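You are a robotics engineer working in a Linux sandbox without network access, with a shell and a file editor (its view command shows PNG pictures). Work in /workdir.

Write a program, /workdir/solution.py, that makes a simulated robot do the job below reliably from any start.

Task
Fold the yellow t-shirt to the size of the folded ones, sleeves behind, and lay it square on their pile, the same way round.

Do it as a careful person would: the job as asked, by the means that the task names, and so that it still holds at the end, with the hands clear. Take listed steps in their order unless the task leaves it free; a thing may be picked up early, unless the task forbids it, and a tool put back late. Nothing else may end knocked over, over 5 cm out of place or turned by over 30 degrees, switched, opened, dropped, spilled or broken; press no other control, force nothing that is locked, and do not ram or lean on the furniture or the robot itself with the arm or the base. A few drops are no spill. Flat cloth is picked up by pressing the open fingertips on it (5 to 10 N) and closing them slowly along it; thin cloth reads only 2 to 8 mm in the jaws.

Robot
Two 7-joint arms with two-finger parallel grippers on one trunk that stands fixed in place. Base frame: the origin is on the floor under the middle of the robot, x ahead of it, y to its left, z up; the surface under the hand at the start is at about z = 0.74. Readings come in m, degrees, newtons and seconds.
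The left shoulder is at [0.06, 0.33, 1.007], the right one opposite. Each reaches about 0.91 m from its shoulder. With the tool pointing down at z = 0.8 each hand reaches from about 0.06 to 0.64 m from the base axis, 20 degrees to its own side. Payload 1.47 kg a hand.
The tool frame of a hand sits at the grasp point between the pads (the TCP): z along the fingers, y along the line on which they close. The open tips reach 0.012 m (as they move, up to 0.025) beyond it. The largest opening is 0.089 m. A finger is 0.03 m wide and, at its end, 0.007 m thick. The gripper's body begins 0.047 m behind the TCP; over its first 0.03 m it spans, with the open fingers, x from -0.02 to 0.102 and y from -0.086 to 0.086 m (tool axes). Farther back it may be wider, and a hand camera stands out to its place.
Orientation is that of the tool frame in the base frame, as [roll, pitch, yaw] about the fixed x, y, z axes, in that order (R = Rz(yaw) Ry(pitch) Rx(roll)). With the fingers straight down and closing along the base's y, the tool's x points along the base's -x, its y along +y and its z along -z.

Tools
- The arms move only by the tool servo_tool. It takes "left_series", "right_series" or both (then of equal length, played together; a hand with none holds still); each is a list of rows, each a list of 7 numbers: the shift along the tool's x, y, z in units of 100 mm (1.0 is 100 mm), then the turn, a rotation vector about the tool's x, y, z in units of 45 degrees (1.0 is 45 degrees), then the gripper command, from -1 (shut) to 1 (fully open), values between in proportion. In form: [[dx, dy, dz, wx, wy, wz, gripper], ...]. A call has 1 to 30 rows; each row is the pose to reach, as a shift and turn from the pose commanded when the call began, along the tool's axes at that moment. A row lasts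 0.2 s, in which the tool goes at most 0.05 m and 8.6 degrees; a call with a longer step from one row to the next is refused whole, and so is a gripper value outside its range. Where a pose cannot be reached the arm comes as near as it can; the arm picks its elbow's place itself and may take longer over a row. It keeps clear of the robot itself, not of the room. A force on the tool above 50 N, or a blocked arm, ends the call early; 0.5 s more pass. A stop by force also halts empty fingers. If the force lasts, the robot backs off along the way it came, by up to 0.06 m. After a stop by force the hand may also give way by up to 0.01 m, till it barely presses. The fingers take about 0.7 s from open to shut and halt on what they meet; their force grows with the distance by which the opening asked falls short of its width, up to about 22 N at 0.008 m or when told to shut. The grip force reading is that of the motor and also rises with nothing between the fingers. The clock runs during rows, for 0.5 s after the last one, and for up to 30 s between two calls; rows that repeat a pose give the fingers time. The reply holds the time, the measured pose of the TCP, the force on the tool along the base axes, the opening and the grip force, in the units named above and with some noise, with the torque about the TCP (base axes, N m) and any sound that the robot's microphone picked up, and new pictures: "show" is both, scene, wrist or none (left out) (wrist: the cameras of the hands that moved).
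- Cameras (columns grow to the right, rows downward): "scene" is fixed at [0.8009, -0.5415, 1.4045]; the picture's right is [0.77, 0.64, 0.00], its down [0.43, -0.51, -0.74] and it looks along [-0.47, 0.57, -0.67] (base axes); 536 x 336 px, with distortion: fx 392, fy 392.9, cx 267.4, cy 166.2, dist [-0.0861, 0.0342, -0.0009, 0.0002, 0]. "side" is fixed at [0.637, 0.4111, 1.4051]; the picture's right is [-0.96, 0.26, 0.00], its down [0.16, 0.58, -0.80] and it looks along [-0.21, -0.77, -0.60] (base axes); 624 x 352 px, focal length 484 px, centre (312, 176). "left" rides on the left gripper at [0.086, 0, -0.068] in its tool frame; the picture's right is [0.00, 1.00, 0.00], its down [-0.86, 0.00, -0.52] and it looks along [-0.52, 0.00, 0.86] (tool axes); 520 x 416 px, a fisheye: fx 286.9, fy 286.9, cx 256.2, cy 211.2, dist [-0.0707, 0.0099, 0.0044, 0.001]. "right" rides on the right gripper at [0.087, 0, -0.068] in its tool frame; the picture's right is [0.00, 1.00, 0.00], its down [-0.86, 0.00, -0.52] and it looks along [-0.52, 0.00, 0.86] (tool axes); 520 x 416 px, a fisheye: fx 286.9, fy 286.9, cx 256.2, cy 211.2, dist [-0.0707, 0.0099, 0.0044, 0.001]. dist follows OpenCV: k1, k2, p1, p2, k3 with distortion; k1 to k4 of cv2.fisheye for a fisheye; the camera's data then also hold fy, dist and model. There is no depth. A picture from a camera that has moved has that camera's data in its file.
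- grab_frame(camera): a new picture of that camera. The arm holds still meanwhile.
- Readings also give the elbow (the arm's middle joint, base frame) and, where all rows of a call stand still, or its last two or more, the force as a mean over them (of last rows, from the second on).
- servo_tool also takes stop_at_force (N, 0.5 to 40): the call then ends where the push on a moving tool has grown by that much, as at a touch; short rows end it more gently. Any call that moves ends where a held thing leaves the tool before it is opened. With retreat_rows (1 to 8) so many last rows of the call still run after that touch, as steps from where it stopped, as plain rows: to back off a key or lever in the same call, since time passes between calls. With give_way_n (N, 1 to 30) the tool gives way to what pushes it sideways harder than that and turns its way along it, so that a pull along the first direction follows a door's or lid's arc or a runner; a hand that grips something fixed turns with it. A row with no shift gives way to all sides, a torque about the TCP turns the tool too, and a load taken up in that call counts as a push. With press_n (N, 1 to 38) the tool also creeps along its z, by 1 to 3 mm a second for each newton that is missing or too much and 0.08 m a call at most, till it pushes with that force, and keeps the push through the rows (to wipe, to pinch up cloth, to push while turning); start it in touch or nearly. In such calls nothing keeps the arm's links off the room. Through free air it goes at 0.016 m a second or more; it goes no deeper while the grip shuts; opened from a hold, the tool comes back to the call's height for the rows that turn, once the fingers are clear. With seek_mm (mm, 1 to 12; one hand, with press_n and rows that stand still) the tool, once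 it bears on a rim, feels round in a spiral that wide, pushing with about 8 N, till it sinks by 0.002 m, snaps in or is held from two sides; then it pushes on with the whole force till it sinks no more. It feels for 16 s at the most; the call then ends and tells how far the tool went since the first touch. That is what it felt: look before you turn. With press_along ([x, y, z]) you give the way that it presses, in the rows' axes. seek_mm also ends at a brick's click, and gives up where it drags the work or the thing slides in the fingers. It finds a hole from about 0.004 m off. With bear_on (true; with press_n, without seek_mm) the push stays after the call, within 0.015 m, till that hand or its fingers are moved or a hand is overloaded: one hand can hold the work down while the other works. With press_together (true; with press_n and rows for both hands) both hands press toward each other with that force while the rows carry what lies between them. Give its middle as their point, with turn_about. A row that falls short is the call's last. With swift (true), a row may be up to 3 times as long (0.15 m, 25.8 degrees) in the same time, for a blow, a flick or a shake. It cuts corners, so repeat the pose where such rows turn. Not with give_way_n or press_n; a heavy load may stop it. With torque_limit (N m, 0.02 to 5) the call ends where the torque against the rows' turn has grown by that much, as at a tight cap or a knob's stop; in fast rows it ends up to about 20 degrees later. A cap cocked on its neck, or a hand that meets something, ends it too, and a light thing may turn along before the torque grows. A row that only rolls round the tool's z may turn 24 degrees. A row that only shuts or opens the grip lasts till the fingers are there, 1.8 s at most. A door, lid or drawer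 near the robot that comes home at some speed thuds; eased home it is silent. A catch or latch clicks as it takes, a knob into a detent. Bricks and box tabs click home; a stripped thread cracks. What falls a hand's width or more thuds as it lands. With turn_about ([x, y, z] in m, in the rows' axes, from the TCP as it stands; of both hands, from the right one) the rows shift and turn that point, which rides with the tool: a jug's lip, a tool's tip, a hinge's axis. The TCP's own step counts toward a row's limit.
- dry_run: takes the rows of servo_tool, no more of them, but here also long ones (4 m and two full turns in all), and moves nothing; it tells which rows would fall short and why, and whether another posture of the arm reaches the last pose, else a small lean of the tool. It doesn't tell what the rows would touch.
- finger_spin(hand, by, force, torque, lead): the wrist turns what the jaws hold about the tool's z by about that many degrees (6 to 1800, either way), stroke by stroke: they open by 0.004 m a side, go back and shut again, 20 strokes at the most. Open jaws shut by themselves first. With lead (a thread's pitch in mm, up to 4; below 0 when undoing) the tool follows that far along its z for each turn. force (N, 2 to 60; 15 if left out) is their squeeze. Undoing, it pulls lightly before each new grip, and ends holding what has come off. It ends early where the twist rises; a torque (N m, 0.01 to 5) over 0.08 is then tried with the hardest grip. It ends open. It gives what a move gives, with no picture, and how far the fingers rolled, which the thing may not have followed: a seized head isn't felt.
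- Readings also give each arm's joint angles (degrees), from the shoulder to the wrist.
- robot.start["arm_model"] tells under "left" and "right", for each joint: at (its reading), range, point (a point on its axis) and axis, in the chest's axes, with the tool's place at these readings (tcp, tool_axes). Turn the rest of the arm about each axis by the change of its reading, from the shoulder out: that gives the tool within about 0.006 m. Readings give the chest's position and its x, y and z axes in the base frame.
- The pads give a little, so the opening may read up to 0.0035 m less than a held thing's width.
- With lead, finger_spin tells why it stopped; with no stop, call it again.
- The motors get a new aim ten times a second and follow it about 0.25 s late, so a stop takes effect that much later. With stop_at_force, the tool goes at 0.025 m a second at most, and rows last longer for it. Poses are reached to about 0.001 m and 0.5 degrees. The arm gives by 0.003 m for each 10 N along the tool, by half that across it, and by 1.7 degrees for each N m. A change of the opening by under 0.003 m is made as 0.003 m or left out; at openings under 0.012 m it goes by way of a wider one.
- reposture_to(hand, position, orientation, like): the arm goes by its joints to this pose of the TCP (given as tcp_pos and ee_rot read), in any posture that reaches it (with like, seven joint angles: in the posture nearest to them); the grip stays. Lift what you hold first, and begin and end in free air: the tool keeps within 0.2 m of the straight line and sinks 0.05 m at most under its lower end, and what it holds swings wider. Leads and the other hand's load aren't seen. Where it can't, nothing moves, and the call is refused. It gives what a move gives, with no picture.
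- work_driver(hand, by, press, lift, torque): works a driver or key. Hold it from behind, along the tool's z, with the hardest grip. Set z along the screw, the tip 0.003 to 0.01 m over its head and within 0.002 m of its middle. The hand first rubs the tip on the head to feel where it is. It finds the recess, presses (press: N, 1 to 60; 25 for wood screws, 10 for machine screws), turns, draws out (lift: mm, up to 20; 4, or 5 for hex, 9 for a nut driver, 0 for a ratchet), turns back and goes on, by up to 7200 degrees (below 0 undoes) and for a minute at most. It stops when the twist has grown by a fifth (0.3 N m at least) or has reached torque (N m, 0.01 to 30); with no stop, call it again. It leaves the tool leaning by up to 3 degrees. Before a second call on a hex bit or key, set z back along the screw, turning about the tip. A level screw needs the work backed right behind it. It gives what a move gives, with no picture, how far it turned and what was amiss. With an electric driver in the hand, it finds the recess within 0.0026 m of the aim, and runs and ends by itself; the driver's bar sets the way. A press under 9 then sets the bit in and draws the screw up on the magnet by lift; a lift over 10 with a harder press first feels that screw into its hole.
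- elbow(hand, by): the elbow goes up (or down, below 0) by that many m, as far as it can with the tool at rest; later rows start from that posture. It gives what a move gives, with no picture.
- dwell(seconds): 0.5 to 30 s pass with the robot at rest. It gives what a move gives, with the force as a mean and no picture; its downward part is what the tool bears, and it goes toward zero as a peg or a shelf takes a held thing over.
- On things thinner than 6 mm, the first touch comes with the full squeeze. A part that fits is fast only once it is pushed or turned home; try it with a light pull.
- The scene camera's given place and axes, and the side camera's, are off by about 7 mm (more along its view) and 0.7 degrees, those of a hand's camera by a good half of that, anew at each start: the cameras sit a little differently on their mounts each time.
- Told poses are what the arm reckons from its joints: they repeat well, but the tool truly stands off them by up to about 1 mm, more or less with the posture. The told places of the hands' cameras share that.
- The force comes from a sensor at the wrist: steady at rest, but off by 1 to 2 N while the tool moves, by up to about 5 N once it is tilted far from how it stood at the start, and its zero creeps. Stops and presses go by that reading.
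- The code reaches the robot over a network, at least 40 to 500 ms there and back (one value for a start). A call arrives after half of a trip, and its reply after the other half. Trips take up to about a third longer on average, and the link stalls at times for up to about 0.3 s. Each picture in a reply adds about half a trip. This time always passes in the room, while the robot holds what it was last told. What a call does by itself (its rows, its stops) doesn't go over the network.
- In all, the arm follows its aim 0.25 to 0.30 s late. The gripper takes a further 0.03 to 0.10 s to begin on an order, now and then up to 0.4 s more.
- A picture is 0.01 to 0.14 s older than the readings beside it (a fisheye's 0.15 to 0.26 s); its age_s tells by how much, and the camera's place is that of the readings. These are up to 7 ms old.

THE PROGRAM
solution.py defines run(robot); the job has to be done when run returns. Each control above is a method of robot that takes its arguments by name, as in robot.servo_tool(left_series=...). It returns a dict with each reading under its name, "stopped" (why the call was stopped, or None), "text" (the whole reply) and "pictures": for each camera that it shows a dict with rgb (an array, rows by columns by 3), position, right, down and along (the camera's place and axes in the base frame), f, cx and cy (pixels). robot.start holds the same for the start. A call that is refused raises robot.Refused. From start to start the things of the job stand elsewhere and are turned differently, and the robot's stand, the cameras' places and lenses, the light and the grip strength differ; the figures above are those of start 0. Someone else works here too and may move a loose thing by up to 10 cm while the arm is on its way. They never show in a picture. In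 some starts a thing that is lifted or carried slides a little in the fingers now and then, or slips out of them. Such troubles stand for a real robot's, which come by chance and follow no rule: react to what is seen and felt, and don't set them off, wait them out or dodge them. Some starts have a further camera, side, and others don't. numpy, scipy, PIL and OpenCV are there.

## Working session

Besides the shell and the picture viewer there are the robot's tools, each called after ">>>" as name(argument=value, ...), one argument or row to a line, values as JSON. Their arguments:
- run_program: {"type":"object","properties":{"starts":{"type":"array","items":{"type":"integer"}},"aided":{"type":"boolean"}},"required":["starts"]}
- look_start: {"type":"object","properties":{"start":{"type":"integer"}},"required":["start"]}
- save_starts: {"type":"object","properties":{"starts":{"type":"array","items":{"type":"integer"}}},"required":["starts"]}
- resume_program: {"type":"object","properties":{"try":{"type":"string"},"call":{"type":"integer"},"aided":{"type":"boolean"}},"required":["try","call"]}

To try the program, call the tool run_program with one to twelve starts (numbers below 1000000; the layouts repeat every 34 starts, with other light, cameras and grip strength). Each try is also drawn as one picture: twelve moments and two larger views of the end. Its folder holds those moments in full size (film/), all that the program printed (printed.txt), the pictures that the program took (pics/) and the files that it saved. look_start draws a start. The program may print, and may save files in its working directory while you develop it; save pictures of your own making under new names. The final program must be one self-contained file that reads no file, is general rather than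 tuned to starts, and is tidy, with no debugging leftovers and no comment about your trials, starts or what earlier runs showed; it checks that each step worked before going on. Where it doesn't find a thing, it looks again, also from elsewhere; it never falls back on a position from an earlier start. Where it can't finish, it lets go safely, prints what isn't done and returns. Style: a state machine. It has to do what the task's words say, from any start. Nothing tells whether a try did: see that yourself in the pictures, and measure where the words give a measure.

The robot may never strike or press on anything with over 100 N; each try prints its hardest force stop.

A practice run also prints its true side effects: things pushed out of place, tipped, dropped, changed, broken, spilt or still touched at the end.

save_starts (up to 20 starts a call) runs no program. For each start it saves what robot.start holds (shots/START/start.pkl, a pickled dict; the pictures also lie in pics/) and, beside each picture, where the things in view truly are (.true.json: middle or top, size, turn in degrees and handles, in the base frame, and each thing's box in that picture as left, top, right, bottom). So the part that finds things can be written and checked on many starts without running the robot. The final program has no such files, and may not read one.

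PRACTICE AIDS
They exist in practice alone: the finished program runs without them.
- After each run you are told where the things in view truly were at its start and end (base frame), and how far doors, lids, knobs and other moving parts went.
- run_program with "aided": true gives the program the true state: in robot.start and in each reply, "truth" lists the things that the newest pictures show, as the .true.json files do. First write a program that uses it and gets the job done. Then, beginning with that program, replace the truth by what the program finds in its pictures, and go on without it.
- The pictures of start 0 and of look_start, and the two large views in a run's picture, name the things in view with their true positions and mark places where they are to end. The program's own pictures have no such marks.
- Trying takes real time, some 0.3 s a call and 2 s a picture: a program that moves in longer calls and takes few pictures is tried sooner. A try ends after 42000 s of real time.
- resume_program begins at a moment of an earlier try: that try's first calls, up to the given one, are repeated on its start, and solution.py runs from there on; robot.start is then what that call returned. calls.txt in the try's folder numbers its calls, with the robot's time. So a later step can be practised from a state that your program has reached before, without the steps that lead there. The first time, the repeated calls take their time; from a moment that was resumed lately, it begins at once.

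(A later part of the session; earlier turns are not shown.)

```bash
cd /workdir && cat vision.py
```

```text
from core import *

# ---------------------------------------------------------------- seeing

TABLE = 0.74
GRIPPER_IN_PICTURE = np.array([[0, 416], [0, 325], [70, 300], [108, 232], [160, 232], [182, 300], [170, 348], [342, 348],
                               [330, 300], [352, 232], [404, 232], [442, 300], [520, 325], [520, 416]], np.int32)
HALF_SHIRT = np.array([[0.0, 0.156], [0.25, 0.156], [0.25, 0.19], [0.335, 0.235], [0.39, 0.135], [0.423, 0.057], [0.432, 0.046],
                       [0.428, 0.0]])
SHIRT = np.vstack([HALF_SHIRT, HALF_SHIRT[-2::-1] * [1, -1]])
SHIRT_LENGTH, HALF_BODY, ARMPIT = 0.432, 0.156, 0.25


def project(picture, points):
    """The columns and rows at which a hand's fisheye camera sees these points."""
    x, y, z = ((points - picture["position"]) @ picture[axis] for axis in ("right", "down", "along"))
    r = np.hypot(x, y) + 1e-9
    angle = np.arctan2(r, z)
    bent = angle * (1 + sum(k * angle ** (2 * i + 2) for i, k in enumerate(picture["dist"]))) / r
    return np.float32(picture["cx"] + picture["f"] * bent * x), np.float32(picture["cy"] + picture["fy"] * bent * y)


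def mount_error(picture):
    """How far a hand's camera sits off its told place (right, down), from where it sees the open fingertips."""
    sin, cos = np.sin(np.radians(CAMERA_TILT)), np.cos(np.radians(CAMERA_TILT))
    axes = np.array([[0.0, 1.0, 0.0], [-cos, 0.0, -sin], [-sin, 0.0, cos]])
    camera = {**picture, "position": CAMERA_AT, "right": axes[0], "down": axes[1], "along": axes[2]}
    edges = [((-15, 45.5, -10), (-15, 45.5, 12), (0, -1, 0)), ((-15, 45.5, 12), (15, 45.5, 12), (0, -1, 0)),
             ((15, 47, 12), (15, 51, 12), (1, 0, 0.6)), ((15, 53, 12), (15, 53, -2), (0, 1, 0))]
    rim, out = (np.vstack([part, part * [1, -1, 1]]) / 1000 for part in (
        np.vstack([np.linspace(a, b, 8) for a, b, _ in edges]), np.repeat([e[2] for e in edges], 8, axis=0)))
    shifts = np.mgrid[-0.008:0.008:41j, -0.008:0.008:41j].reshape(2, -1).T
    rim = rim - (shifts @ axes[:2])[:, None]
    light = np.log(picture["rgb"].mean(axis=2, dtype=np.float32) + 30)
    outside, inside = (cv2.remap(light, *project(camera, rim + s * 0.7 * out), cv2.INTER_LINEAR) for s in (1, -1))
    contrast = (outside - inside).mean(axis=1)
    return shifts[np.argmax(contrast)] if contrast.max() > 0.2 else np.zeros(2)


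def table_colour(picture):
    """The table's redness and blueness in a picture that it fills for the most part."""
    r, g, b = np.float32(picture["rgb"][20:230, 100:420]).reshape(-1, 3).T + 4
    warm = (r > 1.03 * g) & (g > b)
    return np.median(np.log(r / g)[warm]), np.median((b / g)[warm])


def along_outline(points, gap):
    """Points at even gaps along a closed outline."""
    ring = np.vstack([points, points[:1]])
    run = np.r_[0, np.cumsum(np.linalg.norm(np.diff(ring, axis=0), axis=1))]
    marks = np.arange(0, run[-1], gap)
    return np.stack([np.interp(marks, run, ring[:, k]) for k in (0, 1)], axis=1)


def disc(cells):
    return cv2.getStructuringElement(cv2.MORPH_ELLIPSE, (cells, cells))


class Frame:
    """An origin on the table with an axis `u` and, to its left, an axis `v`."""

    def __init__(self, origin, angle):
        self.origin, self.angle = np.array(origin, float), float(angle)
        self.u = direction(angle)
        self.v = normal(self.u)

    def place(self, uv):
        return self.origin + np.asarray(uv) @ np.array([self.u, self.v])

    def local(self, xy):
        return (np.asarray(xy) - self.origin) @ np.array([self.u, self.v]).T

    def outside(self, xy, size):
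        """How far these places lie outside a rectangle of that size round the origin."""
        return np.linalg.norm(np.maximum(np.abs(self.local(xy)) - size / 2, 0), axis=-1)


class View:
    """A picture laid flat on a level plane as a grid of cells, with colours taken against the table's."""

    def __init__(self, picture, z, centre, half=0.4, cell=0.002):
        self.low, self.cell, self.z = np.asarray(centre) - half, cell, z
        steps = np.arange(0, 2 * half, cell)
        self.xy = self.low + np.stack(np.meshgrid(steps, steps, indexing="ij"), axis=-1)
        pixels = project(picture, np.dstack([self.xy, np.full(self.xy.shape[:2], z)]))
        usable = cv2.circle(np.zeros(picture["rgb"].shape[:2], np.uint8), (int(picture["cx"]), int(picture["cy"])), 268, 1, -1)
        cv2.fillPoly(usable, [GRIPPER_IN_PICTURE], 0)
        self.seen = cv2.erode(cv2.remap(usable, *pixels, cv2.INTER_NEAREST), disc(5)) > 0
        self.rgb = cv2.remap(np.float32(picture["rgb"]), *pixels, cv2.INTER_LINEAR)
        r, g, b = np.moveaxis(cv2.GaussianBlur(self.rgb, (0, 0), 0.002 / cell) + 4, 2, 0)
        red, blue = picture["table colour"]
        for _ in range(2):
            self.red, self.blue = np.log(r / g) - red, b / g / blue
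            wood = self.seen & (np.abs(self.red) < 0.13) & (np.abs(self.blue - 1) < 0.2)
            if wood.sum() > 500:
                red, blue = red + np.median(self.red[wood]), blue * np.median(self.blue[wood])
        self.light = g / np.median(g[wood if wood.sum() > 500 else self.seen])
        self.print_colour = self.seen & (self.red > 0.28)

    def read(self, layer, xy):
        """The layer's values at these places."""
        cells = np.moveaxis((np.asarray(xy) - self.low) / self.cell, -1, 0)
        return map_coordinates(layer, cells, order=1, mode="nearest")

    def patches(self, colour, least):
        """The patches with at least so many square metres of that colour, each with the print on it, the biggest first."""
        mask = cv2.morphologyEx(np.uint8(colour | self.print_colour), cv2.MORPH_CLOSE, disc(3))
        count, labels = cv2.connectedComponents(cv2.morphologyEx(mask, cv2.MORPH_OPEN, disc(3)))
        areas = np.bincount(labels[colour], minlength=count + 1)[1:] * self.cell ** 2
        return (Patch(self, labels == 1 + k) for k in np.argsort(-areas) if areas[k] > least)

    def yellow(self):
        return self.seen & (self.blue < 0.78) & (np.abs(self.red) < 0.28) & (self.light > 0.3)

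    def shirt(self):
        sure = self.yellow()
        if sure.sum() * self.cell ** 2 < 0.006:
            return None
        level = 0.55 + 0.45 * np.median(self.blue[sure])
        return next(self.patches(self.seen & (self.blue < level) & (self.red > -0.2) & (self.light > 0.15), 0.006), None)

    def pile_top(self):
        tops = self.patches(self.seen & (self.red < -0.3) & (self.blue < 1.5) & (self.light > 0.25), 0.015)
        return next((top for top in tops if top.shows_print), None)

    def bare(self):
        """The cells that show the bare table."""
        return self.seen & (np.abs(self.red) < 0.13) & (np.abs(self.blue - 1) < 0.2) & (self.light > 0.4)


class Patch:
    """A piece of cloth as seen in a view."""

    def __init__(self, view, mask):
        ring = max(cv2.findContours(np.uint8(mask), cv2.RETR_EXTERNAL, cv2.CHAIN_APPROX_NONE)[0], key=cv2.contourArea)
        self.view, self.mask = view, cv2.drawContours(np.zeros(mask.shape, np.uint8), [ring], 0, 1, -1) > 0
        self.cells = view.xy[self.mask]
        self.centre, self.area = self.cells.mean(axis=0), len(self.cells) * view.cell ** 2
        self.outline = along_outline(view.low + ring[:, 0, ::-1] * view.cell, 0.002)
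        inner, outer = (cv2.distanceTransform(np.uint8(m), cv2.DIST_L2, 5) for m in (self.mask, ~self.mask))
        self.depth_map = (inner - outer) * view.cell
        self.print_cells = view.xy[self.mask & view.print_colour]
        self.shows_print = len(self.print_cells) * view.cell ** 2 > 2e-4
        self.cut_off = (cv2.dilate(np.uint8(self.mask), disc(5)) > view.seen).sum() * view.cell > 0.06

    def depth(self, xy):
        """How far these places lie inside the outline."""
        return self.view.read(self.depth_map, xy)

    def near(self, xy, radius):
        return self.cells[np.linalg.norm(self.cells - xy, axis=1) < radius]

    def still_there(self, picture, xy):
        """Whether a new picture shows the cloth round that place as this one does."""
        view = View(picture, self.view.z, xy, 0.2)
        depth, near = self.depth(view.xy), np.linalg.norm(view.xy - xy, axis=2) < 0.06
        changed = (view.bare() & (depth > 0.01)) | (view.yellow() & (depth < -0.01))
        return np.sum(changed & near) <= 0.2 * np.sum((view.bare() | view.yellow()) & near)

    def corners(self):
        """The outline's jutting corners, each as its tip, the way into the cloth and its angle."""
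        kernel = np.float32(disc(2 * round(0.035 / self.view.cell) + 1))
        angles = 360 * self.view.read(cv2.filter2D(np.float32(self.mask), -1, kernel / kernel.sum()), self.outline)
        corners = []
        for angle, tip in sorted(zip(angles, self.outline), key=lambda c: c[0]):
            if angle < 145 and all(np.linalg.norm(tip - c[0]) > 0.05 for c in corners):
                corners.append((tip, unit(self.near(tip, 0.05).mean(axis=0) - tip), angle))
        return corners

    def box(self, frame):
        """The lowest and the highest (u, v) of the cloth in that frame."""
        points = frame.local(self.outline)
        return points.min(axis=0), points.max(axis=0)


def fit_flat_shirt(cloth, edge):
    """The frame (hem's middle, towards the collar) in which the outline of the flat shirt's body best fits the cloth,
    and how much of that outline it then matches. The sleeves may lie as they like, and so may what hangs over the table's edge."""
    rim = along_outline(SHIRT, 0.008)
    rim = rim[(rim[:, 0] < ARMPIT - 0.02) | (np.abs(rim[:, 1]) < 0.13)]
    middle = np.array([0.215, 0.0])

    def frame(p):
        return Frame(p[:2] - direction(p[2]) * middle[0], p[2])

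    def misfit(p, soft):
        places = frame(p).place(rim)
        gaps = cloth.depth(places) - np.clip(p[3], -0.002, 0.006)
        gaps = np.where(gaps < 0, np.minimum(0, gaps + np.clip(edge - places[:, 0], 0, 0.04)), gaps)
        return np.mean(gaps ** 2 / (gaps ** 2 + soft ** 2))

    starts = sorted((np.r_[cloth.centre, a, 0.0] for a in range(-180, 180, 10)), key=lambda p: misfit(p, 0.03))
    fits = []
    for p in starts[:4]:
        for soft in (0.025, 0.008):
            simplex = np.vstack([p, p + np.diag([0.01, 0.01, 4.0, 0.002])])
            p = minimize(misfit, p, args=(soft,), method="Nelder-Mead",
                         options={"initial_simplex": simplex, "xatol": 0.05, "fatol": 1e-4}).x
        fits.append((misfit(p, 0.012), frame(p)))
    error, best = min(fits, key=lambda fit: fit[0])
    return best, 1 - error


def find_hem(cloth):
    """The frame of the nearly straight edge, as wide as a hem, that is most clearly stitched; None if there is none."""
    view, best = cloth.view, (0.04, None)
    light = np.log(view.rgb[..., :2].sum(axis=2) + 8)
    inward = np.arange(-0.03, 0.045, 0.001)
    for (a, _, _), (b, _, _) in itertools.permutations(cloth.corners(), 2):
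        width = np.linalg.norm(b - a)
        frame = Frame((a + b) / 2, heading(b - a) - 90)
        if not 0.23 < width < 0.33 or frame.local(cloth.centre)[0] < 0.05:
            continue
        places = frame.place(np.stack(np.meshgrid(inward, np.linspace(-0.4, 0.4, 90) * width), axis=-1))
        depth, shade = cloth.depth(places), view.read(light, places)
        if np.mean((depth[:, 0] < 0) & (depth[:, 45] > 0)) < 0.95:
            continue
        groove = (shade[:, :-8] + shade[:, 8:]) / 2 - shade[:, 4:-4]
        groove = np.minimum(groove, 0.15) * (np.abs(depth[:, 4:-4] - 0.017) < 0.010)
        stitch = np.median(groove.reshape(10, 9, -1).mean(axis=1).max(axis=1))
        best = max(best, (stitch, frame), key=lambda found: found[0])
    return best[1]


def fit_folded(patch):
    """The frame (middle, towards the collar) and the length and width of a folded shirt that shows its print."""
    towards = heading(patch.centre - patch.print_cells.mean(axis=0))
    frame = Frame(patch.centre, towards)
    for _ in range(3):
        points, (low, high) = frame.local(patch.outline), patch.box(frame)
        sides = points[np.abs(points[:, 0] - (low[0] + high[0]) / 2) < 0.3 * (high[0] - low[0])]
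        slope = np.mean([np.polyfit(*sides[s * sides[:, 1] > 0].T, 1)[0] for s in (1, -1)])
        frame = Frame(patch.centre, frame.angle + np.degrees(np.arctan(slope)))
    low, high = patch.box(frame)
    return Frame(frame.place((low + high) / 2), frame.angle), high - low


def find_on_table(pictures):
    """The shirt's middle and the pile's in pictures of the whole table, each None if it is not in view."""
    shirts = [View(picture, TABLE, (0.6, 0.0), 0.8, 0.004).shirt() for picture in pictures]
    tops = [View(picture, TABLE + 0.05, (0.6, 0.0), 0.8, 0.004).pile_top() for picture in pictures]
    return [max(filter(None, patches), key=lambda patch: patch.area).centre if any(patches) else None for patches in (shirts, tops)]


class Table:
    """The table's near edge and the room between the things on it, the shirt and the pile aside."""

    def __init__(self, pictures, pile, pile_size):
        views = [View(picture, TABLE, (0.6, 0.0), 0.8, 0.004) for picture in pictures]
        self.view, x, y = views[0], views[0].xy[:, 0, 0], views[0].xy[0, :, 1]
        free = np.any([view.bare() for view in views], axis=0)
        for shirt in filter(None, (view.shirt() for view in views)):
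            free |= shirt.depth_map > -0.02
        ahead = np.abs(y + 0.1) < 0.25
        seen = np.any([view.seen for view in views], axis=0)
        self.edge = x[(free[:, ahead].sum(axis=1) <= 0.5 * seen[:, ahead].sum(axis=1)) & (x < 0.5)].max()
        free[x < self.edge + 0.015] = True
        free |= pile.outside(self.view.xy, pile_size) < 0.09
        free = cv2.morphologyEx(np.uint8(free), cv2.MORPH_CLOSE, disc(3))
        self.room_map = cv2.distanceTransform(free, cv2.DIST_L2, 5) * self.view.cell

    def room(self, xy):
        """How far the worst of these places is from anything that stands on the table."""
        return float(self.view.read(self.room_map, xy).min())
```

```bash
cd /workdir && cat job.py
```

```text
from vision import *
from dev import print

P = dict(press=4.5, shares=(.1, .22, .36, .52, .68, .84, 1), side_bias=-0.004, side_drop=0.014, relax=0.008, flat=0.8,
         hem_depth=0.032, hem_inset=0.022, carry_depth=0.03, carry_tilt=6, beyond=0.03, end_lean=25, swing=0.55, above=0.03, meet=0.5)

# ---------------------------------------------------------------- handling cloth

HAND_OUTLINE = np.array([[x, side * y, z] for side in (1, -1)
                         for x, y, z in ((0.115, 0.025, -0.068), (0.05, 0.07, -0.06), (-0.03, 0.07, -0.06), (-0.04, 0.04, -0.2))])
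HOVER, HANG = 0.10, 0.44
GIVE = 0.0003
ONE_LAYER = 0.001


class Trouble(Exception):
    """A step did not work."""


class Grip:
    """A pinch: the fingertips come down at `inner` and `outer` and meet at that share of the way between them.
    With a tilt, the inner finger stays higher, on top of the cloth."""

    def __init__(self, inner, outer, meet=0.0, tilt=0.0, z=TABLE, drawback=0.0):
        self.inner, self.outer, self.tilt, self.z, self.drawback = inner, outer, tilt, z, drawback
        self.spot = inner + meet * (outer - inner)
        self.inward, self.width = unit(inner - outer), float(np.linalg.norm(inner - outer))

    def poses(self, hand, splay=(0.0, 0.0)):
        """The open hand on the cloth, either way round and as upright as the arm's range allows, each with its drawback."""
        found = []
        for side in (90, -90):
            yaw = own_yaw(hand, self.spot, heading(self.inward) + side)
            along = direction(yaw)
            leans = [(abs(rock - along @ splay) + 2 * max(0, abs(rock) - 16) + max(2 * tilt, -6 * tilt), rock, tilt)
                     for rock in range(-40, 21, 2) for tilt in range(-12, 13, 2)]
            for cost, rock, tilt in sorted(leans):
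                pose = self.shut(Pose((0, 0, 0), yaw, along * rock + self.inward * (self.tilt + tilt)), 0)
                if in_range(hand, pose):
                    found.append((cost + self.drawback + twist(hand, pose.p, yaw), pose))
                    break
        return found

    def shut(self, pose, share):
        """The hand when it has shut by that share."""
        tip = at(self.inner + share * (self.spot - self.inner), self.z)
        return fingers_at(tip, pose.yaw, pose.lean, self.width * (1 - share), np.sign(pose.R[:2, 1] @ self.inward))


def corner_grip(tip, inward, angle):
    """Across a corner, where it is about as wide as the open fingers."""
    spot = tip + inward * np.clip(0.029 / np.tan(np.radians(angle / 2)), 0.014, 0.03)
    return Grip(spot + 0.025 * normal(inward), spot - 0.025 * normal(inward), meet=P["meet"])


def edge_grip(cloth, place, inward, depth, width, **details):
    """Over the cloth's edge where the line through `place` along `inward` meets it."""
    frame = Frame(place, heading(inward))
    line = np.arange(-0.08, 0.08, 0.001)
    inside = cloth.depth(frame.place(np.stack(np.meshgrid(line, np.linspace(-0.012, 0.012, 7)), axis=-1))) > 0
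    if not inside.any():
        raise Trouble("there is no cloth where its edge should be")
    edges = line[np.argmax(inside[inside.any(axis=1)], axis=1)]
    inner = np.median(edges) + depth
    return Grip(frame.place([inner, 0]), frame.place([max(min(inner - width, edges.min() - 0.008), inner - OPEN), 0]), **details)


def end_grips(cloth, frame, side, inset, depth, turns, **details):
    """Grips over the cloth's end that lies against `u`, so far in from its corner on that side: straight, or turned towards the side."""
    points = frame.local(cloth.cells) * [1, side]
    points = points[(points[:, 0] < 0.07) & (points[:, 1] > 0.04)]
    if not len(points):
        raise Trouble("a corner of the shirt is not there")
    corner = points[np.argmax(points[:, 1] - points[:, 0])]
    edge = points[np.abs(points[:, 0] - corner[0] - 0.015) < 0.006, 1].max(initial=corner[1])
    place = frame.place([corner[0] + 0.015, side * (edge - inset)])
    return [edge_grip(cloth, place, direction(frame.angle - side * turn), depth, depth + 0.018, drawback=0.5 * abs(turn), **details) for turn in turns]


def leaving(hand, pose, way, width):
    """The way on which a hand opens and draws off the cloth, along `way` and then up."""
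    if pose is None:
        return [None]
    tip = pose.tip + at(way * width / 2, -0.013 * abs(pose.R[2, 0]))
    steps = ((0.0, 0.0), (0.012, 0.005), (0.025, 0.035), (0.025, HOVER))
    return [reaching(hand, tip + at(way * shift, rise), pose.yaw, pose.lean, width) for shift, rise in steps]


class Hands(Arms):
    """Looks, pinches and lets go with the hands."""

    def __init__(self, robot):
        super().__init__(robot)
        self.mount = {hand: mount_error(robot.start["pictures"][hand]) for hand in HANDS}
        self.table_colour = {}

    def go(self, ways, *args, **options):
        if not self.move(ways, *args, **options):
            raise Trouble(self.reply["stopped"] or "a hand did not arrive")

    def travel(self, poses, **options):
        """Empty hands go quickly to these poses; a hand without one goes out of the way."""
        ways = {h: poses.get(h) or parked(h) for h in HANDS if h in poses or np.linalg.norm(self.pose[h].p - PARK[h]) > 0.05}
        if ways:
            self.go(ways, 0.12, 20, swift=True, **options)

    def unwind(self, hands):
        for hand in hands:
            self.reposture(hand, parked(hand))

    def picture(self, hand):
        """The picture that came with the last move, with the camera's place put right."""
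        picture = {key: np.array(value) for key, value in self.reply["pictures"][hand].items()}
        picture["position"] = picture["position"] + self.mount[hand] @ [picture["right"], picture["down"]]
        picture["table colour"] = self.table_colour.setdefault(hand, table_colour(picture))
        return picture

    def look(self, eyes, tilt):
        """Pictures from the hands' cameras at these places, looking down and a little towards the robot."""
        self.travel({h: camera_pose(h, eye, 180, tilt) for h, eye in eyes.items()}, hold=2, show="wrist")
        pictures = [self.picture(h) for h in eyes]
        self.unwind(filter(self.wound_up, HANDS))
        return pictures

    def look_at(self, hand, place, height, aside=0.0):
        """A picture from that height over a place, which shows clear of the fingers."""
        eye = np.array([max(place[0], 0.42), place[1] + aside, place[2] + height])
        while True:
            tilt = 19 + np.degrees(np.arctan2(eye[0] - place[0], eye[2] - place[2]))
            if stretch(hand, camera_pose(hand, eye, 180, tilt)) < ARM_RANGE[1]:
                return self.look({hand: eye}, tilt)[0]
            eye = eye + 0.01 * unit(SHOULDER[hand] - eye)

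    def can(self, pinches, ways):
        """Whether the hands can come down for these pinches and then follow these ways, an idle hand out of the way."""
        return not self.blocked({h: [pinches[h][1].moved([0, 0, HOVER]), pinches[h][1]] + ways[h] if h in pinches else [parked(h)] for h in HANDS})

    def pinch(self, pinches, cloth):
        """Presses the open fingertips on the cloth and shuts them along it. A pinch is a grip and the hand's pose for it."""
        poses = {h: pose for h, (_, pose) in pinches.items()}
        print("pinch", {h: (g.spot.round(3).tolist(), round(heading(g.inward)), round(q.yaw), round(q.lean @ direction(q.yaw)), round(q.lean @ g.inward)) for h, (g, q) in pinches.items()})
        self.travel({h: pose.moved([0, 0, HOVER]) for h, pose in poses.items()}, hold=1, show="wrist")
        if not all(cloth.still_there(self.picture(h), grip.spot) for h, (grip, _) in pinches.items()):
            raise Trouble("the shirt has been moved")
        free = {h: self.force(h)[2] for h in poses}
        self.go({h: [pose.moved([0, 0, 0.012]), pose] for h, pose in poses.items()}, [0.045, 0.007], show="wrist")
        sink = dict.fromkeys(poses, 0.0)
        for _ in range(5):
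            push = {h: self.force(h)[2] - free[h] for h in poses}
            for h in poses:
                sink[h] += 0.002 if push[h] < 1.5 else GIVE * (np.clip(push[h], P["press"], 1.6 * P["press"]) - push[h])
            if min(push.values()) >= 1.5:
                break
            self.go({h: pose.moved([0, 0, -sink[h]]) for h, pose in poses.items()})
        else:
            raise Trouble("the fingers do not feel the table")
        self.go({h: [grip.shut(pose, share).moved([0, 0, -sink[h]]) for share in P["shares"]] for h, (grip, pose) in pinches.items()}, show="wrist")
        self.expect_hold(pinches, "the pinch caught no cloth")

    def holding(self):
        return [h for h in HANDS if self.pose[h].width < 0.005 and self.width(h) > ONE_LAYER]

    def expect_hold(self, hands, complaint="the shirt slipped from the fingers"):
        if set(hands) - set(self.holding()):
            raise Trouble(complaint)

    def let_go(self, away, width):
        """Opens the hands and draws them off the cloth, each along its direction."""
        if not self.move({h: leaving(h, self.pose[h], way, width) for h, way in away.items()}):
            self.clear()

    def clear(self):
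        """Opens the hands wherever they are and lifts them clear of the cloth."""
        for hand in HANDS:
            if self.pose[hand].p[2] < TABLE + 0.2 or self.pose[hand].width < 0.005:
                pose = self.pose[hand].but(width=max(self.pose[hand].width, 0.04))
                raised = reaching(hand, at(pose.tip, max(pose.tip[2], TABLE + 0.2)), pose.yaw, pose.lean, pose.width)
                self.move({hand: [pose.moved([0, 0, 0.004]), raised or pose.moved([0, 0, 0.05])]})


# ---------------------------------------------------------------- the job

class Job:
    """Each state looks, does one step of the job and names the state that comes next."""

    def __init__(self, robot):
        self.hands = Hands(robot)
        self.table = self.pile = self.pile_size = self.pile_height = None
        self.cloth = self.shirt_at = self.hem = self.body = None
        self.front_up = self.just_turned = False
        self.last_corners = []

    # -- looking

    def look_round(self):
        """Pictures of the whole table, from four places."""
        return [picture for y in (0.32, 0.15)
                for picture in self.hands.look({"left": at((0.5, y), TABLE + 0.55), "right": at((0.5, -y), TABLE + 0.55)}, 10)]

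    def find_shirt(self, height=0.5, z=TABLE + 0.004):
        """Looks at the shirt from above, again and from elsewhere until the whole of it is in view."""
        for aside in (0.0, 0.0, 0.05, -0.05):
            hand = "left" if self.shirt_at[1] > 0 else "right"
            self.cloth = View(self.hands.look_at(hand, at(self.shirt_at, z), height, aside), z, self.shirt_at).shirt()
            if self.cloth and not self.cloth.cut_off:
                self.shirt_at = self.cloth.centre
                return self.cloth
            height += 0.06
            self.shirt_at = self.cloth.centre if self.cloth else find_on_table(self.look_round())[0]
            if self.shirt_at is None:
                break
        raise Unfinished("the yellow shirt is not in view")

    def find_pile(self, near):
        """Measures the top of the pile from two sides; the print on it gives its height."""
        pictures = [self.hands.look_at("left", at(near, TABLE), 0.48, aside) for aside in (0.09, -0.09)]

        def tops(z):
            found = [View(picture, z, near, 0.3).pile_top() for picture in pictures]
            if not all(top and not top.cut_off for top in found):
                raise Trouble("the pile is not wholly in view")
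            return found

        levels = TABLE + np.array([0.04, 0.08])
        gaps = [np.subtract(*(top.print_cells[:, 1].mean() for top in tops(z))) for z in levels]
        self.pile_height = np.polyfit(gaps, levels, 1)[1]
        frames, sizes = zip(*map(fit_folded, tops(self.pile_height)))
        self.pile = Frame(np.mean([f.origin for f in frames], axis=0), heading(sum(f.u for f in frames)))
        self.pile_size = np.mean(sizes, axis=0) + 0.004
        print("pile", self.pile.origin.round(4), round(self.pile.angle, 1), self.pile_size.round(4), round(self.pile_height, 4))

    # -- choosing places and grips

    def place_for(self, outline, angles, nearest, drawback):
        """The frame in which cloth of that outline has room on the table, no nearer to the robot than that, with the least drawback.
        Turned towards the robot, it is drawn nearer as far as the hands need to reach the corners at its origin."""
        rim, rated = np.vstack([along_outline(outline * [1, share], 0.02) for share in (1, 0.4)]), []
        for angle, y in itertools.product(angles, np.arange(-0.5, 0.3, 0.01)):
            frame = Frame((nearest - Frame((0, 0), angle).place(rim)[:, 0].min(), y), angle)
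            beyond_reach = max(np.linalg.norm(frame.place([0.03, v]) - SHOULDER[h][:2]) - 0.74 for h, v in zip(HANDS, (-0.075, 0.075)))
            drawn = max(0.0, 1.15 * beyond_reach) if frame.u[0] < -0.8 else 0.0
            frame = Frame(frame.origin - [drawn, 0], angle)
            room = min(self.table.room(frame.place(rim)), self.pile.outside(frame.place(rim), self.pile_size).min() + 0.035)
            overhang = max(0.0, self.table.edge + 0.015 - nearest + drawn)
            rated.append((100 * max(0.0, 0.1 - room) ** 2 + 50 * max(0.0, 0.055 - room) + 100 * overhang ** 2 + drawback(frame), frame))
        return min(rated, key=lambda r: r[0])[1]

    def place_to_spread(self, width):
        """Where the shirt can be laid down from two holds that far apart."""
        side = width / 2 + 0.025
        outline = np.array([[0, side], [0.1, side], [0.3, 0.15], [0.3, -0.15], [0.1, -side], [0, -side]])
        return self.place_for(outline, [0], max(self.table.edge + 0.045, 0.29), lambda frame: abs(frame.origin[1]))

    def place_to_turn(self):
        """Where the hem can be laid down so that either hand reaches either of its corners."""
        outline = np.array([[-0.02, 0.16], [0.36, 0.17], [0.36, -0.17], [-0.02, -0.16]])
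        return self.place_for(outline, range(-105, -84, 5), max(self.table.edge + 0.03, 0.31),
                              lambda frame: abs(frame.origin[1]) + 0.004 * abs(frame.angle + 90 - 100 * frame.origin[1]))

    def place_to_fold(self):
        """Where the shirt can lie flat with its collar towards the robot."""
        return self.place_for(SHIRT, range(165, 200, 5), max(self.table.edge + 0.02, 0.28),
                              lambda frame: abs(frame.place([0.15, 0])[1]) + 0.005 * abs(frame.angle - 180))

    def pinches(self, hand, grips, splay=(0.0, 0.0)):
        """The ways for that hand to take one of these grips, each with its drawback; things close by count as one."""
        found = []
        for grip in grips:
            for drawback, pose in grip.poses(hand, splay):
                room = self.table.room((pose.p + HAND_OUTLINE @ pose.R.T)[:, :2])
                found.append((drawback + 4000 * max(0.0, 0.04 - room), grip, pose))
< truncated lines 272-296 >
... height, gap) for u, height in
                    ((travel, HANG), (0.8 * travel, 0.8 * travel + 0.008), (0.4 * travel, 0.4 * travel + 0.01), (0.015, 0.025), (0.0, 0.012))]

        options = []
        for drawback, pinches in self.pairs(grips):
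            yaws = {h: pose.yaw + wrap(heading(-SIDE[h] * line) - heading(across[h])) for h, (_, pose) in pinches.items()}
            drawback += sum(twist(h, place.origin + SIDE[h] * line * 0.15, yaws[h]) for h in HANDS)
            options += [(drawback + 300 * (travels[0] - travel), travel, pinches, yaws) for travel in travels]
        for _, travel, pinches, yaws in sorted(options, key=lambda option: option[0])[:30]:
            raised = {h: reaching(h, at(grip.spot, TABLE + 0.2), pose.yaw, pose.lean) for h, (grip, pose) in pinches.items()}
            ways = joined(raised, hold(yaws, travel, HANG, gap), *laying(yaws, travel, wide))
            if hands.can(pinches, {h: way + leaving(h, way[-1], -place.u, 0.03)[2:] for h, way in ways.items()}):
                break
        else:
            raise Trouble("the arms cannot take the shirt up by these corners")
        print("lay", place.origin.round(3), place.angle, travel, {h: round(yaws[h]) for h in HANDS})
        hands.pinch(pinches, self.cloth)
        self.shirt_at = place.place([0.2, 0])
        hands.go(joined(raised, hold(yaws, travel, HANG, gap)))
        wider = (hold(yaws, travel, HANG, g) for g in np.arange(gap + 0.02, 0.56, 0.02))
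        wider = list(itertools.takewhile(lambda station: all(station.values()), wider))
        hands.move(joined(*wider), 0.021, stop_at_force=2.0, show="both")
        hands.expect_hold(HANDS)
        gap = np.linalg.norm(hands.pose["left"].tip - hands.pose["right"].tip) - P["relax"]
        print("taut", round(gap + P["relax"], 3))
        place = place_for(gap)
        self.shirt_at = place.place([0.2, 0])
        hands.go(joined(*laying(yaws, travel, gap)), 0.04)
        hands.let_go({h: SIDE[h] * line if pinches[h][0].inward @ across[h] > 0.8 else -place.u for h in HANDS}, 0.03)

    def arc(self, hand, grip, pose, goal, drop, lean):
        """The way of a pinch in an arc over to `goal`, where it ends low, mirrored and leaning back towards the fold."""
        way, radius = unit(goal - grip.spot), np.linalg.norm(goal - grip.spot) / 2
        turn = 2 * wrap(heading(way) - heading(grip.inward))
        poses = []
        for angle in np.linspace(0, np.pi, 9)[1:]:
            share = (1 - np.cos(angle)) / 2
            height = drop * angle / np.pi + 0.75 * radius * abs(np.sin(angle)) ** 0.8
            tilt = pose.lean - way * share * (pose.lean @ way + lean)
            poses.append(reaching(hand, at(grip.spot + way * 2 * radius * share, TABLE + height), pose.yaw + turn * share, tilt))
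        return poses

    def fold(self, choices, goal, drop):
        """Makes a fold with the first of these choices of pinches that the arms can follow; `goal` gives the place to which a spot folds."""
        hands = self.hands
        for pinches, lean in itertools.product(choices[:12], (22, 0)):
            arcs = {h: self.arc(h, grip, pose, goal(grip.spot), drop, lean) for h, (grip, pose) in pinches.items()}
            away = {h: unit(goal(grip.spot) - grip.spot) for h, (grip, _) in pinches.items()}
            if hands.can(pinches, {h: arc + leaving(h, arc[-1], away[h], 0.025)[2:] for h, arc in arcs.items()}):
                break
        else:
            raise Trouble("the arms cannot make this fold")
        print("fold", lean)
        hands.pinch(pinches, self.cloth)
        hands.go(arcs, 0.04)
        hands.let_go(away, 0.025)

    def put_on_pile(self, grips, length, depth):
        """Lifts the packet by its fold, takes it out to the pile's collar end and draws it back over the pile.
        Where the hands do not reach that far they go faster, so that it swings out beyond them."""
        hands, pile, top = self.hands, self.pile, self.pile_height
        free, end, wanted = length - depth, 0.7 * depth - self.pile_size[0] / 2, self.pile_size[0] / 2 + P["beyond"]
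        high = free + P["above"]

        def hold(pinches, u, height, lean=0.0):
            span = pinches["left"][0].spot - pinches["right"][0].spot
            turn = wrap(heading(pile.v) - heading(span))
            return {h: reaching(h, at(pile.place([u, SIDE[h] * np.linalg.norm(span) / 2]), top + height), pose.yaw + turn,
                                pile.u * lean - SIDE[h] * pile.v * 10) for h, (_, pose) in pinches.items()}

        for (_, pinches), lean in itertools.product(sorted(self.pairs(grips, 10), key=lambda pair: pair[0])[:6], (P["end_lean"], 5)):
            far = next((u for u in np.arange(wanted, end, -0.005) if all(hold(pinches, u, high).values())), end)
            lift = [{h: reaching(h, at(grip.spot + grip.inward * u, z), pose.yaw, pose.lean) for h, (grip, pose) in pinches.items()}
                    for u, z in ((0.005, TABLE + 0.04), (0.05, TABLE + 0.13), (0.1, top + high + 0.02))]
            lift.append(hold(pinches, far - 0.16, high))
            lay = [hold(pinches, far - back, high) for back in (0.08, 0.03, 0.0)]
            lay += [hold(pinches, far + share * (end + 0.02 - far), high + share * (0.025 - high), lean * share) for share in (0.25, 0.5, 1)]
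            lay.append(hold(pinches, end, 0.012, lean))
            if hands.can(pinches, {h: way + leaving(h, way[-1], -pile.u, 0.04)[2:] for h, way in joined(*lift, *lay).items()}):
                break
        else:
            raise Trouble("the arms cannot carry the packet to the pile")
        step = min(0.03 + P["swing"] * (wanted - far), 0.12)
        print("carry", round(far, 3), round(step, 3), lean, lay[2]["right"].lean.round(), lay[-1]["right"].lean.round())
        hands.pinch(pinches, self.cloth)
        hands.go(joined(*lift), 0.035, hold=2, show="both")
        hands.expect_hold(HANDS)
        self.shirt_at = pile.origin
        hands.go(joined(*lay), step, 22, swift=True, show="both")
        hands.let_go(dict.fromkeys(HANDS, -pile.u), 0.04)

    def lower(self):
        """Lays down, drawn out lengthwise, whatever still hangs from a hand, and clears the hands."""
        hands = self.hands
        held = [h for h in hands.holding() if hands.pose[h].p[2] > TABLE + 0.12]
        if len(held) == 1:
            hand, other = held[0], HANDS[held[0] == "left"]
            place, yaw = self.place_to_spread(0.45), hands.pose[hand].yaw
            hands.move({other: parked(other)})
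            way = [reaching(hand, at(place.place([0.15, SIDE[hand] * v]), TABLE + height), yaw) for v, height in ((-0.2, 0.5), (0, 0.25), (0.2, 0.02))]
            self.shirt_at = place.place([0.15, 0])
            hands.move({hand: way})
        elif held:
            hands.move({h: reaching(h, at(hands.pose[h].tip, TABLE + 0.1), hands.pose[h].yaw) or hands.pose[h] for h in held})
        hands.clear()

    # -- states

    def survey(self):
        """Finds the table, the shirt and the pile."""
        self.hands.unwind(HANDS)
        pictures = self.look_round()
        self.shirt_at, pile_at = find_on_table(pictures)
        if self.shirt_at is None or pile_at is None:
            raise Trouble("the shirt or the pile is not in view")
        self.find_pile(pile_at)
        self.table = Table(pictures, self.pile, self.pile_size)
        print("edge", self.table.edge)
        return "assess"

    def assess(self):
        """Tells from the way the shirt lies what it needs next."""
        cloth = self.find_shirt()
        self.body, fit = fit_flat_shirt(cloth, self.table.edge)
        self.front_up = cloth.shows_print and not self.just_turned
        self.hem = self.body if fit > 0.72 else find_hem(cloth)
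        print("assess fit", round(fit, 2), self.body.origin.round(3), round(self.body.angle), "print", cloth.shows_print, "hem", self.hem and (self.hem.origin.round(3), round(self.hem.angle)), "area", round(cloth.area, 4))
        if fit > P["flat"] and not cloth.shows_print and self.body.u[0] < -0.85:
            return "fold_side"
        return "lay_by_hem" if self.hem else "spread"

    def spread(self):
        """Opens a heap out by the two corners that lie farthest apart."""
        def worth(pair):
            again = all(any(np.linalg.norm(tip - last) < 0.05 for last in self.last_corners) for tip, _, _ in pair)
            return np.linalg.norm(pair[0][0] - pair[1][0]) - again

        pairs = list(itertools.combinations(self.cloth.corners(), 2))
        if not pairs:
            raise Trouble("the heap shows no two corners")
        pair = sorted(max(pairs, key=worth), key=lambda corner: -corner[0][1])
        self.last_corners, self.just_turned = [tip for tip, _, _ in pair], False
        self.hang_and_lay({h: [corner_grip(*corner)] for h, corner in zip(HANDS, pair)},
                          {h: corner[1] for h, corner in zip(HANDS, pair)}, self.place_to_spread, (0.42, 0.37))
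        self.last_corners = [self.hands.pose[h].tip[:2] + [0.03, 0] for h in HANDS]
        return "assess"

    def lay_by_hem(self):
        """Hangs the shirt by its hem and lays it on its front, collar towards the robot.
        Where that would cross the arms, it is first laid down sideways, so that the hands can change corners."""
        hem, side = self.hem, 1 if self.front_up else -1
        turning = side * hem.v[1] < -0.3
        if turning:
            side, place, travels = -side, self.place_to_turn(), (0.3, 0.25, 0.2, 0.15)
        else:
            place, travels = self.place_to_fold(), (0.435, 0.41)
        grips = {h: end_grips(self.cloth, hem, side * SIDE[h], 0.012, 0.026, (0, 25, 50), tilt=4) for h in HANDS}
        self.hang_and_lay(grips, {h: -side * SIDE[h] * hem.v for h in HANDS}, lambda _: Frame(place.place([0.015, 0]), place.angle), travels)
        self.just_turned = turning
        return "assess"

    def flap(self, side, start, end):
        """The grip on what sticks out beyond the pile's width on that side and stretch of the body; None if nothing does."""
        body, half = self.body, self.pile_size[1] / 2
        points = body.local(self.cloth.outline) * [1, side]
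        points = points[(start < points[:, 0]) & (points[:, 0] < end)]
        out = points[:, 1].max(initial=0)
        if out < half + 0.022:
            return None
        stations = points[points[:, 1] > max(half, out - 0.025), 0]
        station = stations.min() + 0.02 if start < 0 else np.median(stations)
        print("flap", side, round(station, 3), round(out, 3))
        return edge_grip(self.cloth, body.place([station, side * out]), -side * body.v, 0.022, 0.036, tilt=3)

    def collar_end(self):
        """How far the shirt reaches along its body; what hangs over the table's edge is not seen at its full length."""
        seen = self.cloth.box(self.body)[1][0]
        return seen if self.body.place([SHIRT_LENGTH, 0])[0] > self.table.edge else max(seen, SHIRT_LENGTH + 0.005)

    def fold_side(self):
        """Folds a side with its sleeve over onto the back, to the pile's width."""
        body, half = self.body, self.pile_size[1] / 2
        low, high = self.find_shirt().box(body)
        print("strip", low.round(3), high.round(3))
        if not (abs(low[0]) < 0.04 and low[1] < 0.03 - half and high[1] > half - 0.03 and abs(self.collar_end() - SHIRT_LENGTH) < 0.035):
            return "assess"
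        for side, stretch in itertools.product((-1, 1), ((ARMPIT - 0.02, SHIRT_LENGTH), (-0.04, 0.07), (0.07, ARMPIT - 0.02))):
            grip = self.flap(side, *stretch)
            if grip:
                break
        else:
            return "fold_hem"
        choices = sorted(((drawback + 100 * np.linalg.norm(pose.p - SHOULDER[h]), {h: (grip, pose)})
                          for h in HANDS for drawback, _, pose in self.pinches(h, [grip])), key=lambda choice: choice[0])
        line = side * (half + P["side_bias"])
        self.fold([pinches for _, pinches in choices], lambda spot: body.place(body.local(spot) * [1, -1] + [0, 2 * line]), P["side_drop"])
        return "fold_side"

    def fold_hem(self):
        """Folds the hem up to the collar, to the pile's length."""
        body = self.body
        low, high = self.cloth.box(body)
        line = self.collar_end() - self.pile_size[0] - 0.003
        grips = {h: end_grips(self.cloth, body, -SIDE[h], P["hem_inset"], P["hem_depth"], (0, 15, 30), tilt=4) for h in HANDS}
        shift = (low[1] + high[1]) / 2 - np.mean([body.local(grips[h][0].spot)[1] for h in HANDS])
        choices = [pinches for _, pinches in sorted(self.pairs(grips, 10), key=lambda pair: pair[0])]
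        self.fold(choices, lambda spot: body.place(body.local(spot) * [-1, 1] + [2 * line, shift]), 0.022)
        self.shirt_at = body.place([line + self.pile_size[0] / 2, 0])
        return "carry"

    def carry(self):
        """Takes the packet by its fold and lays it on the pile, which brings its front up."""
        self.find_pile(self.pile.origin)
        low, high = self.find_shirt(0.35, TABLE + 0.012).box(self.body)
        size = np.array([self.collar_end(), high[1]]) - low
        print("packet", size.round(3), low.round(3), high.round(3))
        if np.abs(size - self.pile_size).max() > 0.04:
            return "assess"
        fold, depth = Frame(self.body.place([low[0], (low[1] + high[1]) / 2]), self.body.angle), P["carry_depth"]
        self.put_on_pile({h: end_grips(self.cloth, fold, -SIDE[h], 0.022, depth, [0], tilt=P["carry_tilt"]) for h in HANDS}, size[0], depth)
        return "check"

    def check(self):
        """Measures the shirt against the pile."""
        cloth = self.find_shirt(0.33, self.pile_height + 0.015)
        low, high = cloth.box(self.pile)
        print("result", (low + self.pile_size / 2).round(3), (high - self.pile_size / 2).round(3), cloth.shows_print and (round(wrap(fit_folded(cloth)[0].angle - self.pile.angle), 1), fit_folded(cloth)[1].round(3)))
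        self.hands.travel({}, show="both")
        return None


class Unfinished(Exception):
    """The job cannot be finished."""


TRIES = {"survey": 3, "assess": 20, "spread": 6, "lay_by_hem": 8, "fold_side": 16, "fold_hem": 4, "carry": 4, "check": 4}
AFTER_TROUBLE = {"spread": "assess", "lay_by_hem": "assess", "fold_hem": "fold_side"}


def run(robot):
    job, state, visits = Job(robot), "survey", dict.fromkeys(TRIES, 0)
    try:
        while state:
            visits[state] += 1
            if visits[state] > TRIES[state]:
                raise Unfinished(f"the step {state} did not work")
            print("STATE", state)
            try:
                state = getattr(job, state)()
            except (Trouble, robot.Refused) as trouble:
                print(f"TROUBLE {state}: {trouble}")
                job.lower()
                state = AFTER_TROUBLE.get(state, state)
    except Unfinished as reason:
        job.lower()
        print(f"The shirt is not folded on the pile: {reason}.")
```

```bash
cd /workdir && sed -n 268,300p job.py; cat dev.py; cat tools/drv.py; cat tools/brief.sh; cat solution.py
```

```text
        for grip in grips:
            for drawback, pose in grip.poses(hand, splay):
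                room = self.table.room((pose.p + HAND_OUTLINE @ pose.R.T)[:, :2])
                found.append((drawback + 4000 * max(0.0, 0.04 - room), grip, pose))
        return sorted(found, key=lambda way: way[0])

    def pairs(self, grips, splay=0.0):
        """The ways for both hands to take their grips together, each with its drawback; the wrists lean apart by `splay`."""
        line = unit(grips["left"][0].spot - grips["right"][0].spot)
        for pair in itertools.product(*(self.pinches(h, grips[h], -SIDE[h] * splay * line) for h in HANDS)):
            cameras_between = sum(SIDE[h] * direction(pose.yaw) @ line > 0.5 for h, (_, _, pose) in zip(HANDS, pair))
            yield sum(way[0] for way in pair) + 40 * cameras_between ** 2, {h: way[1:] for h, way in zip(HANDS, pair)}

    # -- moving the cloth

    def hang_and_lay(self, grips, across, place_for, travels):
        """Takes the shirt up with both hands, draws it taut and lays it down so that it trails along `u` from the origin of the frame
        that `place_for` gives for its width. `across` gives for each hand the way towards the other one in the cloth."""
        hands = self.hands
        gap = max(0.2, np.linalg.norm(grips["left"][0].spot - grips["right"][0].spot) - 0.02)
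        wide = max(gap + 0.04, 0.3)
        place = place_for(wide)
        line = place.v if place.u[0] > -0.8 else -place.v

        def hold(yaws, u, height, gap):
            return {h: reaching(h, at(place.place([u, 0]) + SIDE[h] * line * gap / 2, TABLE + height), yaws[h]) for h in HANDS}

        def laying(yaws, travel, gap):
            return [hold(yaws, u, height, gap) for u, height in
                    ((travel, HANG), (0.8 * travel, 0.8 * travel + 0.008), (0.4 * travel, 0.4 * travel + 0.01), (0.015, 0.025), (0.0, 0.012))]

        options = []
        for drawback, pinches in self.pairs(grips):
"development helpers: logging wrapper and truth access"
import time,os,json,builtins,numpy as np
def print(*a,**k):
    with open("log.txt","a") as o: builtins.print(*a,file=o)
class TimeUp(Exception):pass
class Logged:
    def __init__(s,robot,limit=1e9):
        s.limit=limit
        s.r=robot;s.start=robot.start;s.Refused=robot.Refused;s.t0=time.time();s.n=0;s.truth={};s.eat(robot.start)
    def eat(s,r):
        for t in r.get('truth') or []: s.truth[t['name']]=t
    @property
    def shirt(s): return s.truth['yellow t-shirt']
    def __getattr__(s,name):
        def call(**k):
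            if time.time()-s.t0>s.limit: raise TimeUp()
            s.n+=1;r=getattr(s.r,name)(**k);s.eat(r)
            if name=='dry_run':
                if 'every row' not in r['text']: print(f'#{s.n} dry:',r['text'][:330],flush=True)
            elif name=='grab_frame': print(f'#{s.n} pic',k['camera'],flush=True)
            else:
                extra=[l for l in r['text'].split('\n') if not l.startswith(('clock','left_','right_','chest','left joints','right joints','truth'))]
                f=lambda v,d=3:'('+','.join(f'{x:.{d}f}' for x in v)+')'
                print(f"#{s.n} [{r['clock']:.1f}|{time.time()-s.t0:.0f}]",*[f"{h[0]}{f(r[h+'_tcp_pos'])} w{r[h+'_grip_width']*1000:.1f} F{f(r[h+'_contact_force'],1)} j{f(np.array(r[h+'_joint angles'])[[0,2,6]],0)}" for h in('left','right') if h+'_series' in k or name!='servo_tool'],*[e[:200] for e in extra],flush=True)
            if r.get('truth') and r.get('pictures'):
                for t in r['truth']:
                    if t['name'].startswith('yellow'):
                        with open('truth.jsonl','a') as o:o.write(json.dumps({'call':s.n,'clock':r.get('clock'),'cams':list(r['pictures']),**t})+'\n')
            return r
        return call
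def start_number():
    return int(os.environ.get('MOCK_START') or os.getcwd().split('start')[-1].split('_')[0])

def drive(run,robot,minutes):
    import traceback
    try: run(Logged(robot,minutes*60))
    except TimeUp: print('TIME UP')
    except Exception: print(traceback.format_exc())
import sys;sys.path.insert(0,'/workdir')
import job,dev
V={}
def run(robot):
    n=dev.start_number();job.P.update(V.get(n,{}));dev.print(V.get(n))
    dev.drive(job.run,robot,100)
# brief.sh RUN [starts]: one line per event
r=$1; shift
for d in $(if [ $# = 0 ]; then ls -d /workdir/runs/${r}_start*; else for n in $@; do echo /workdir/runs/${r}_start$n; done; fi); do echo "== ${d##*/} $(head -1 $d/log.txt | tr -d "' " | cut -c1-90)"; grep -E "^(assess|taut|TROUBLE|strip|packet|result|TIME|The shirt|Trace|[A-Za-z]*Error|note)" $d/log.txt | sed -e 's/array//g;s/  */ /g;s/\[ /[/g;s/ \]/]/g;s/0\./\./g;s/^assess fit/A/;s/ print / /;s/hem .*area/a/' | cut -c1-125 | tr '\n' '|'; echo; done
import sys,os,importlib,traceback;sys.path[:0]=['/workdir','/workdir/tools']
import core,dev,mock
def run(robot):
    k=dev.start_number();A=core.Arms(robot)
    for h in core.HANDS: A.reposture(h,core.parked(h))
    for n in range(k,34,12):
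        os.environ['MOCK_START']=str(n);dev.print('=== start',n);sys.modules.pop('job',None)
        import job
        m=mock.Mock(n);m.real=A;dev.drive(job.run,m,20);dev.print('END',m.stage)
```

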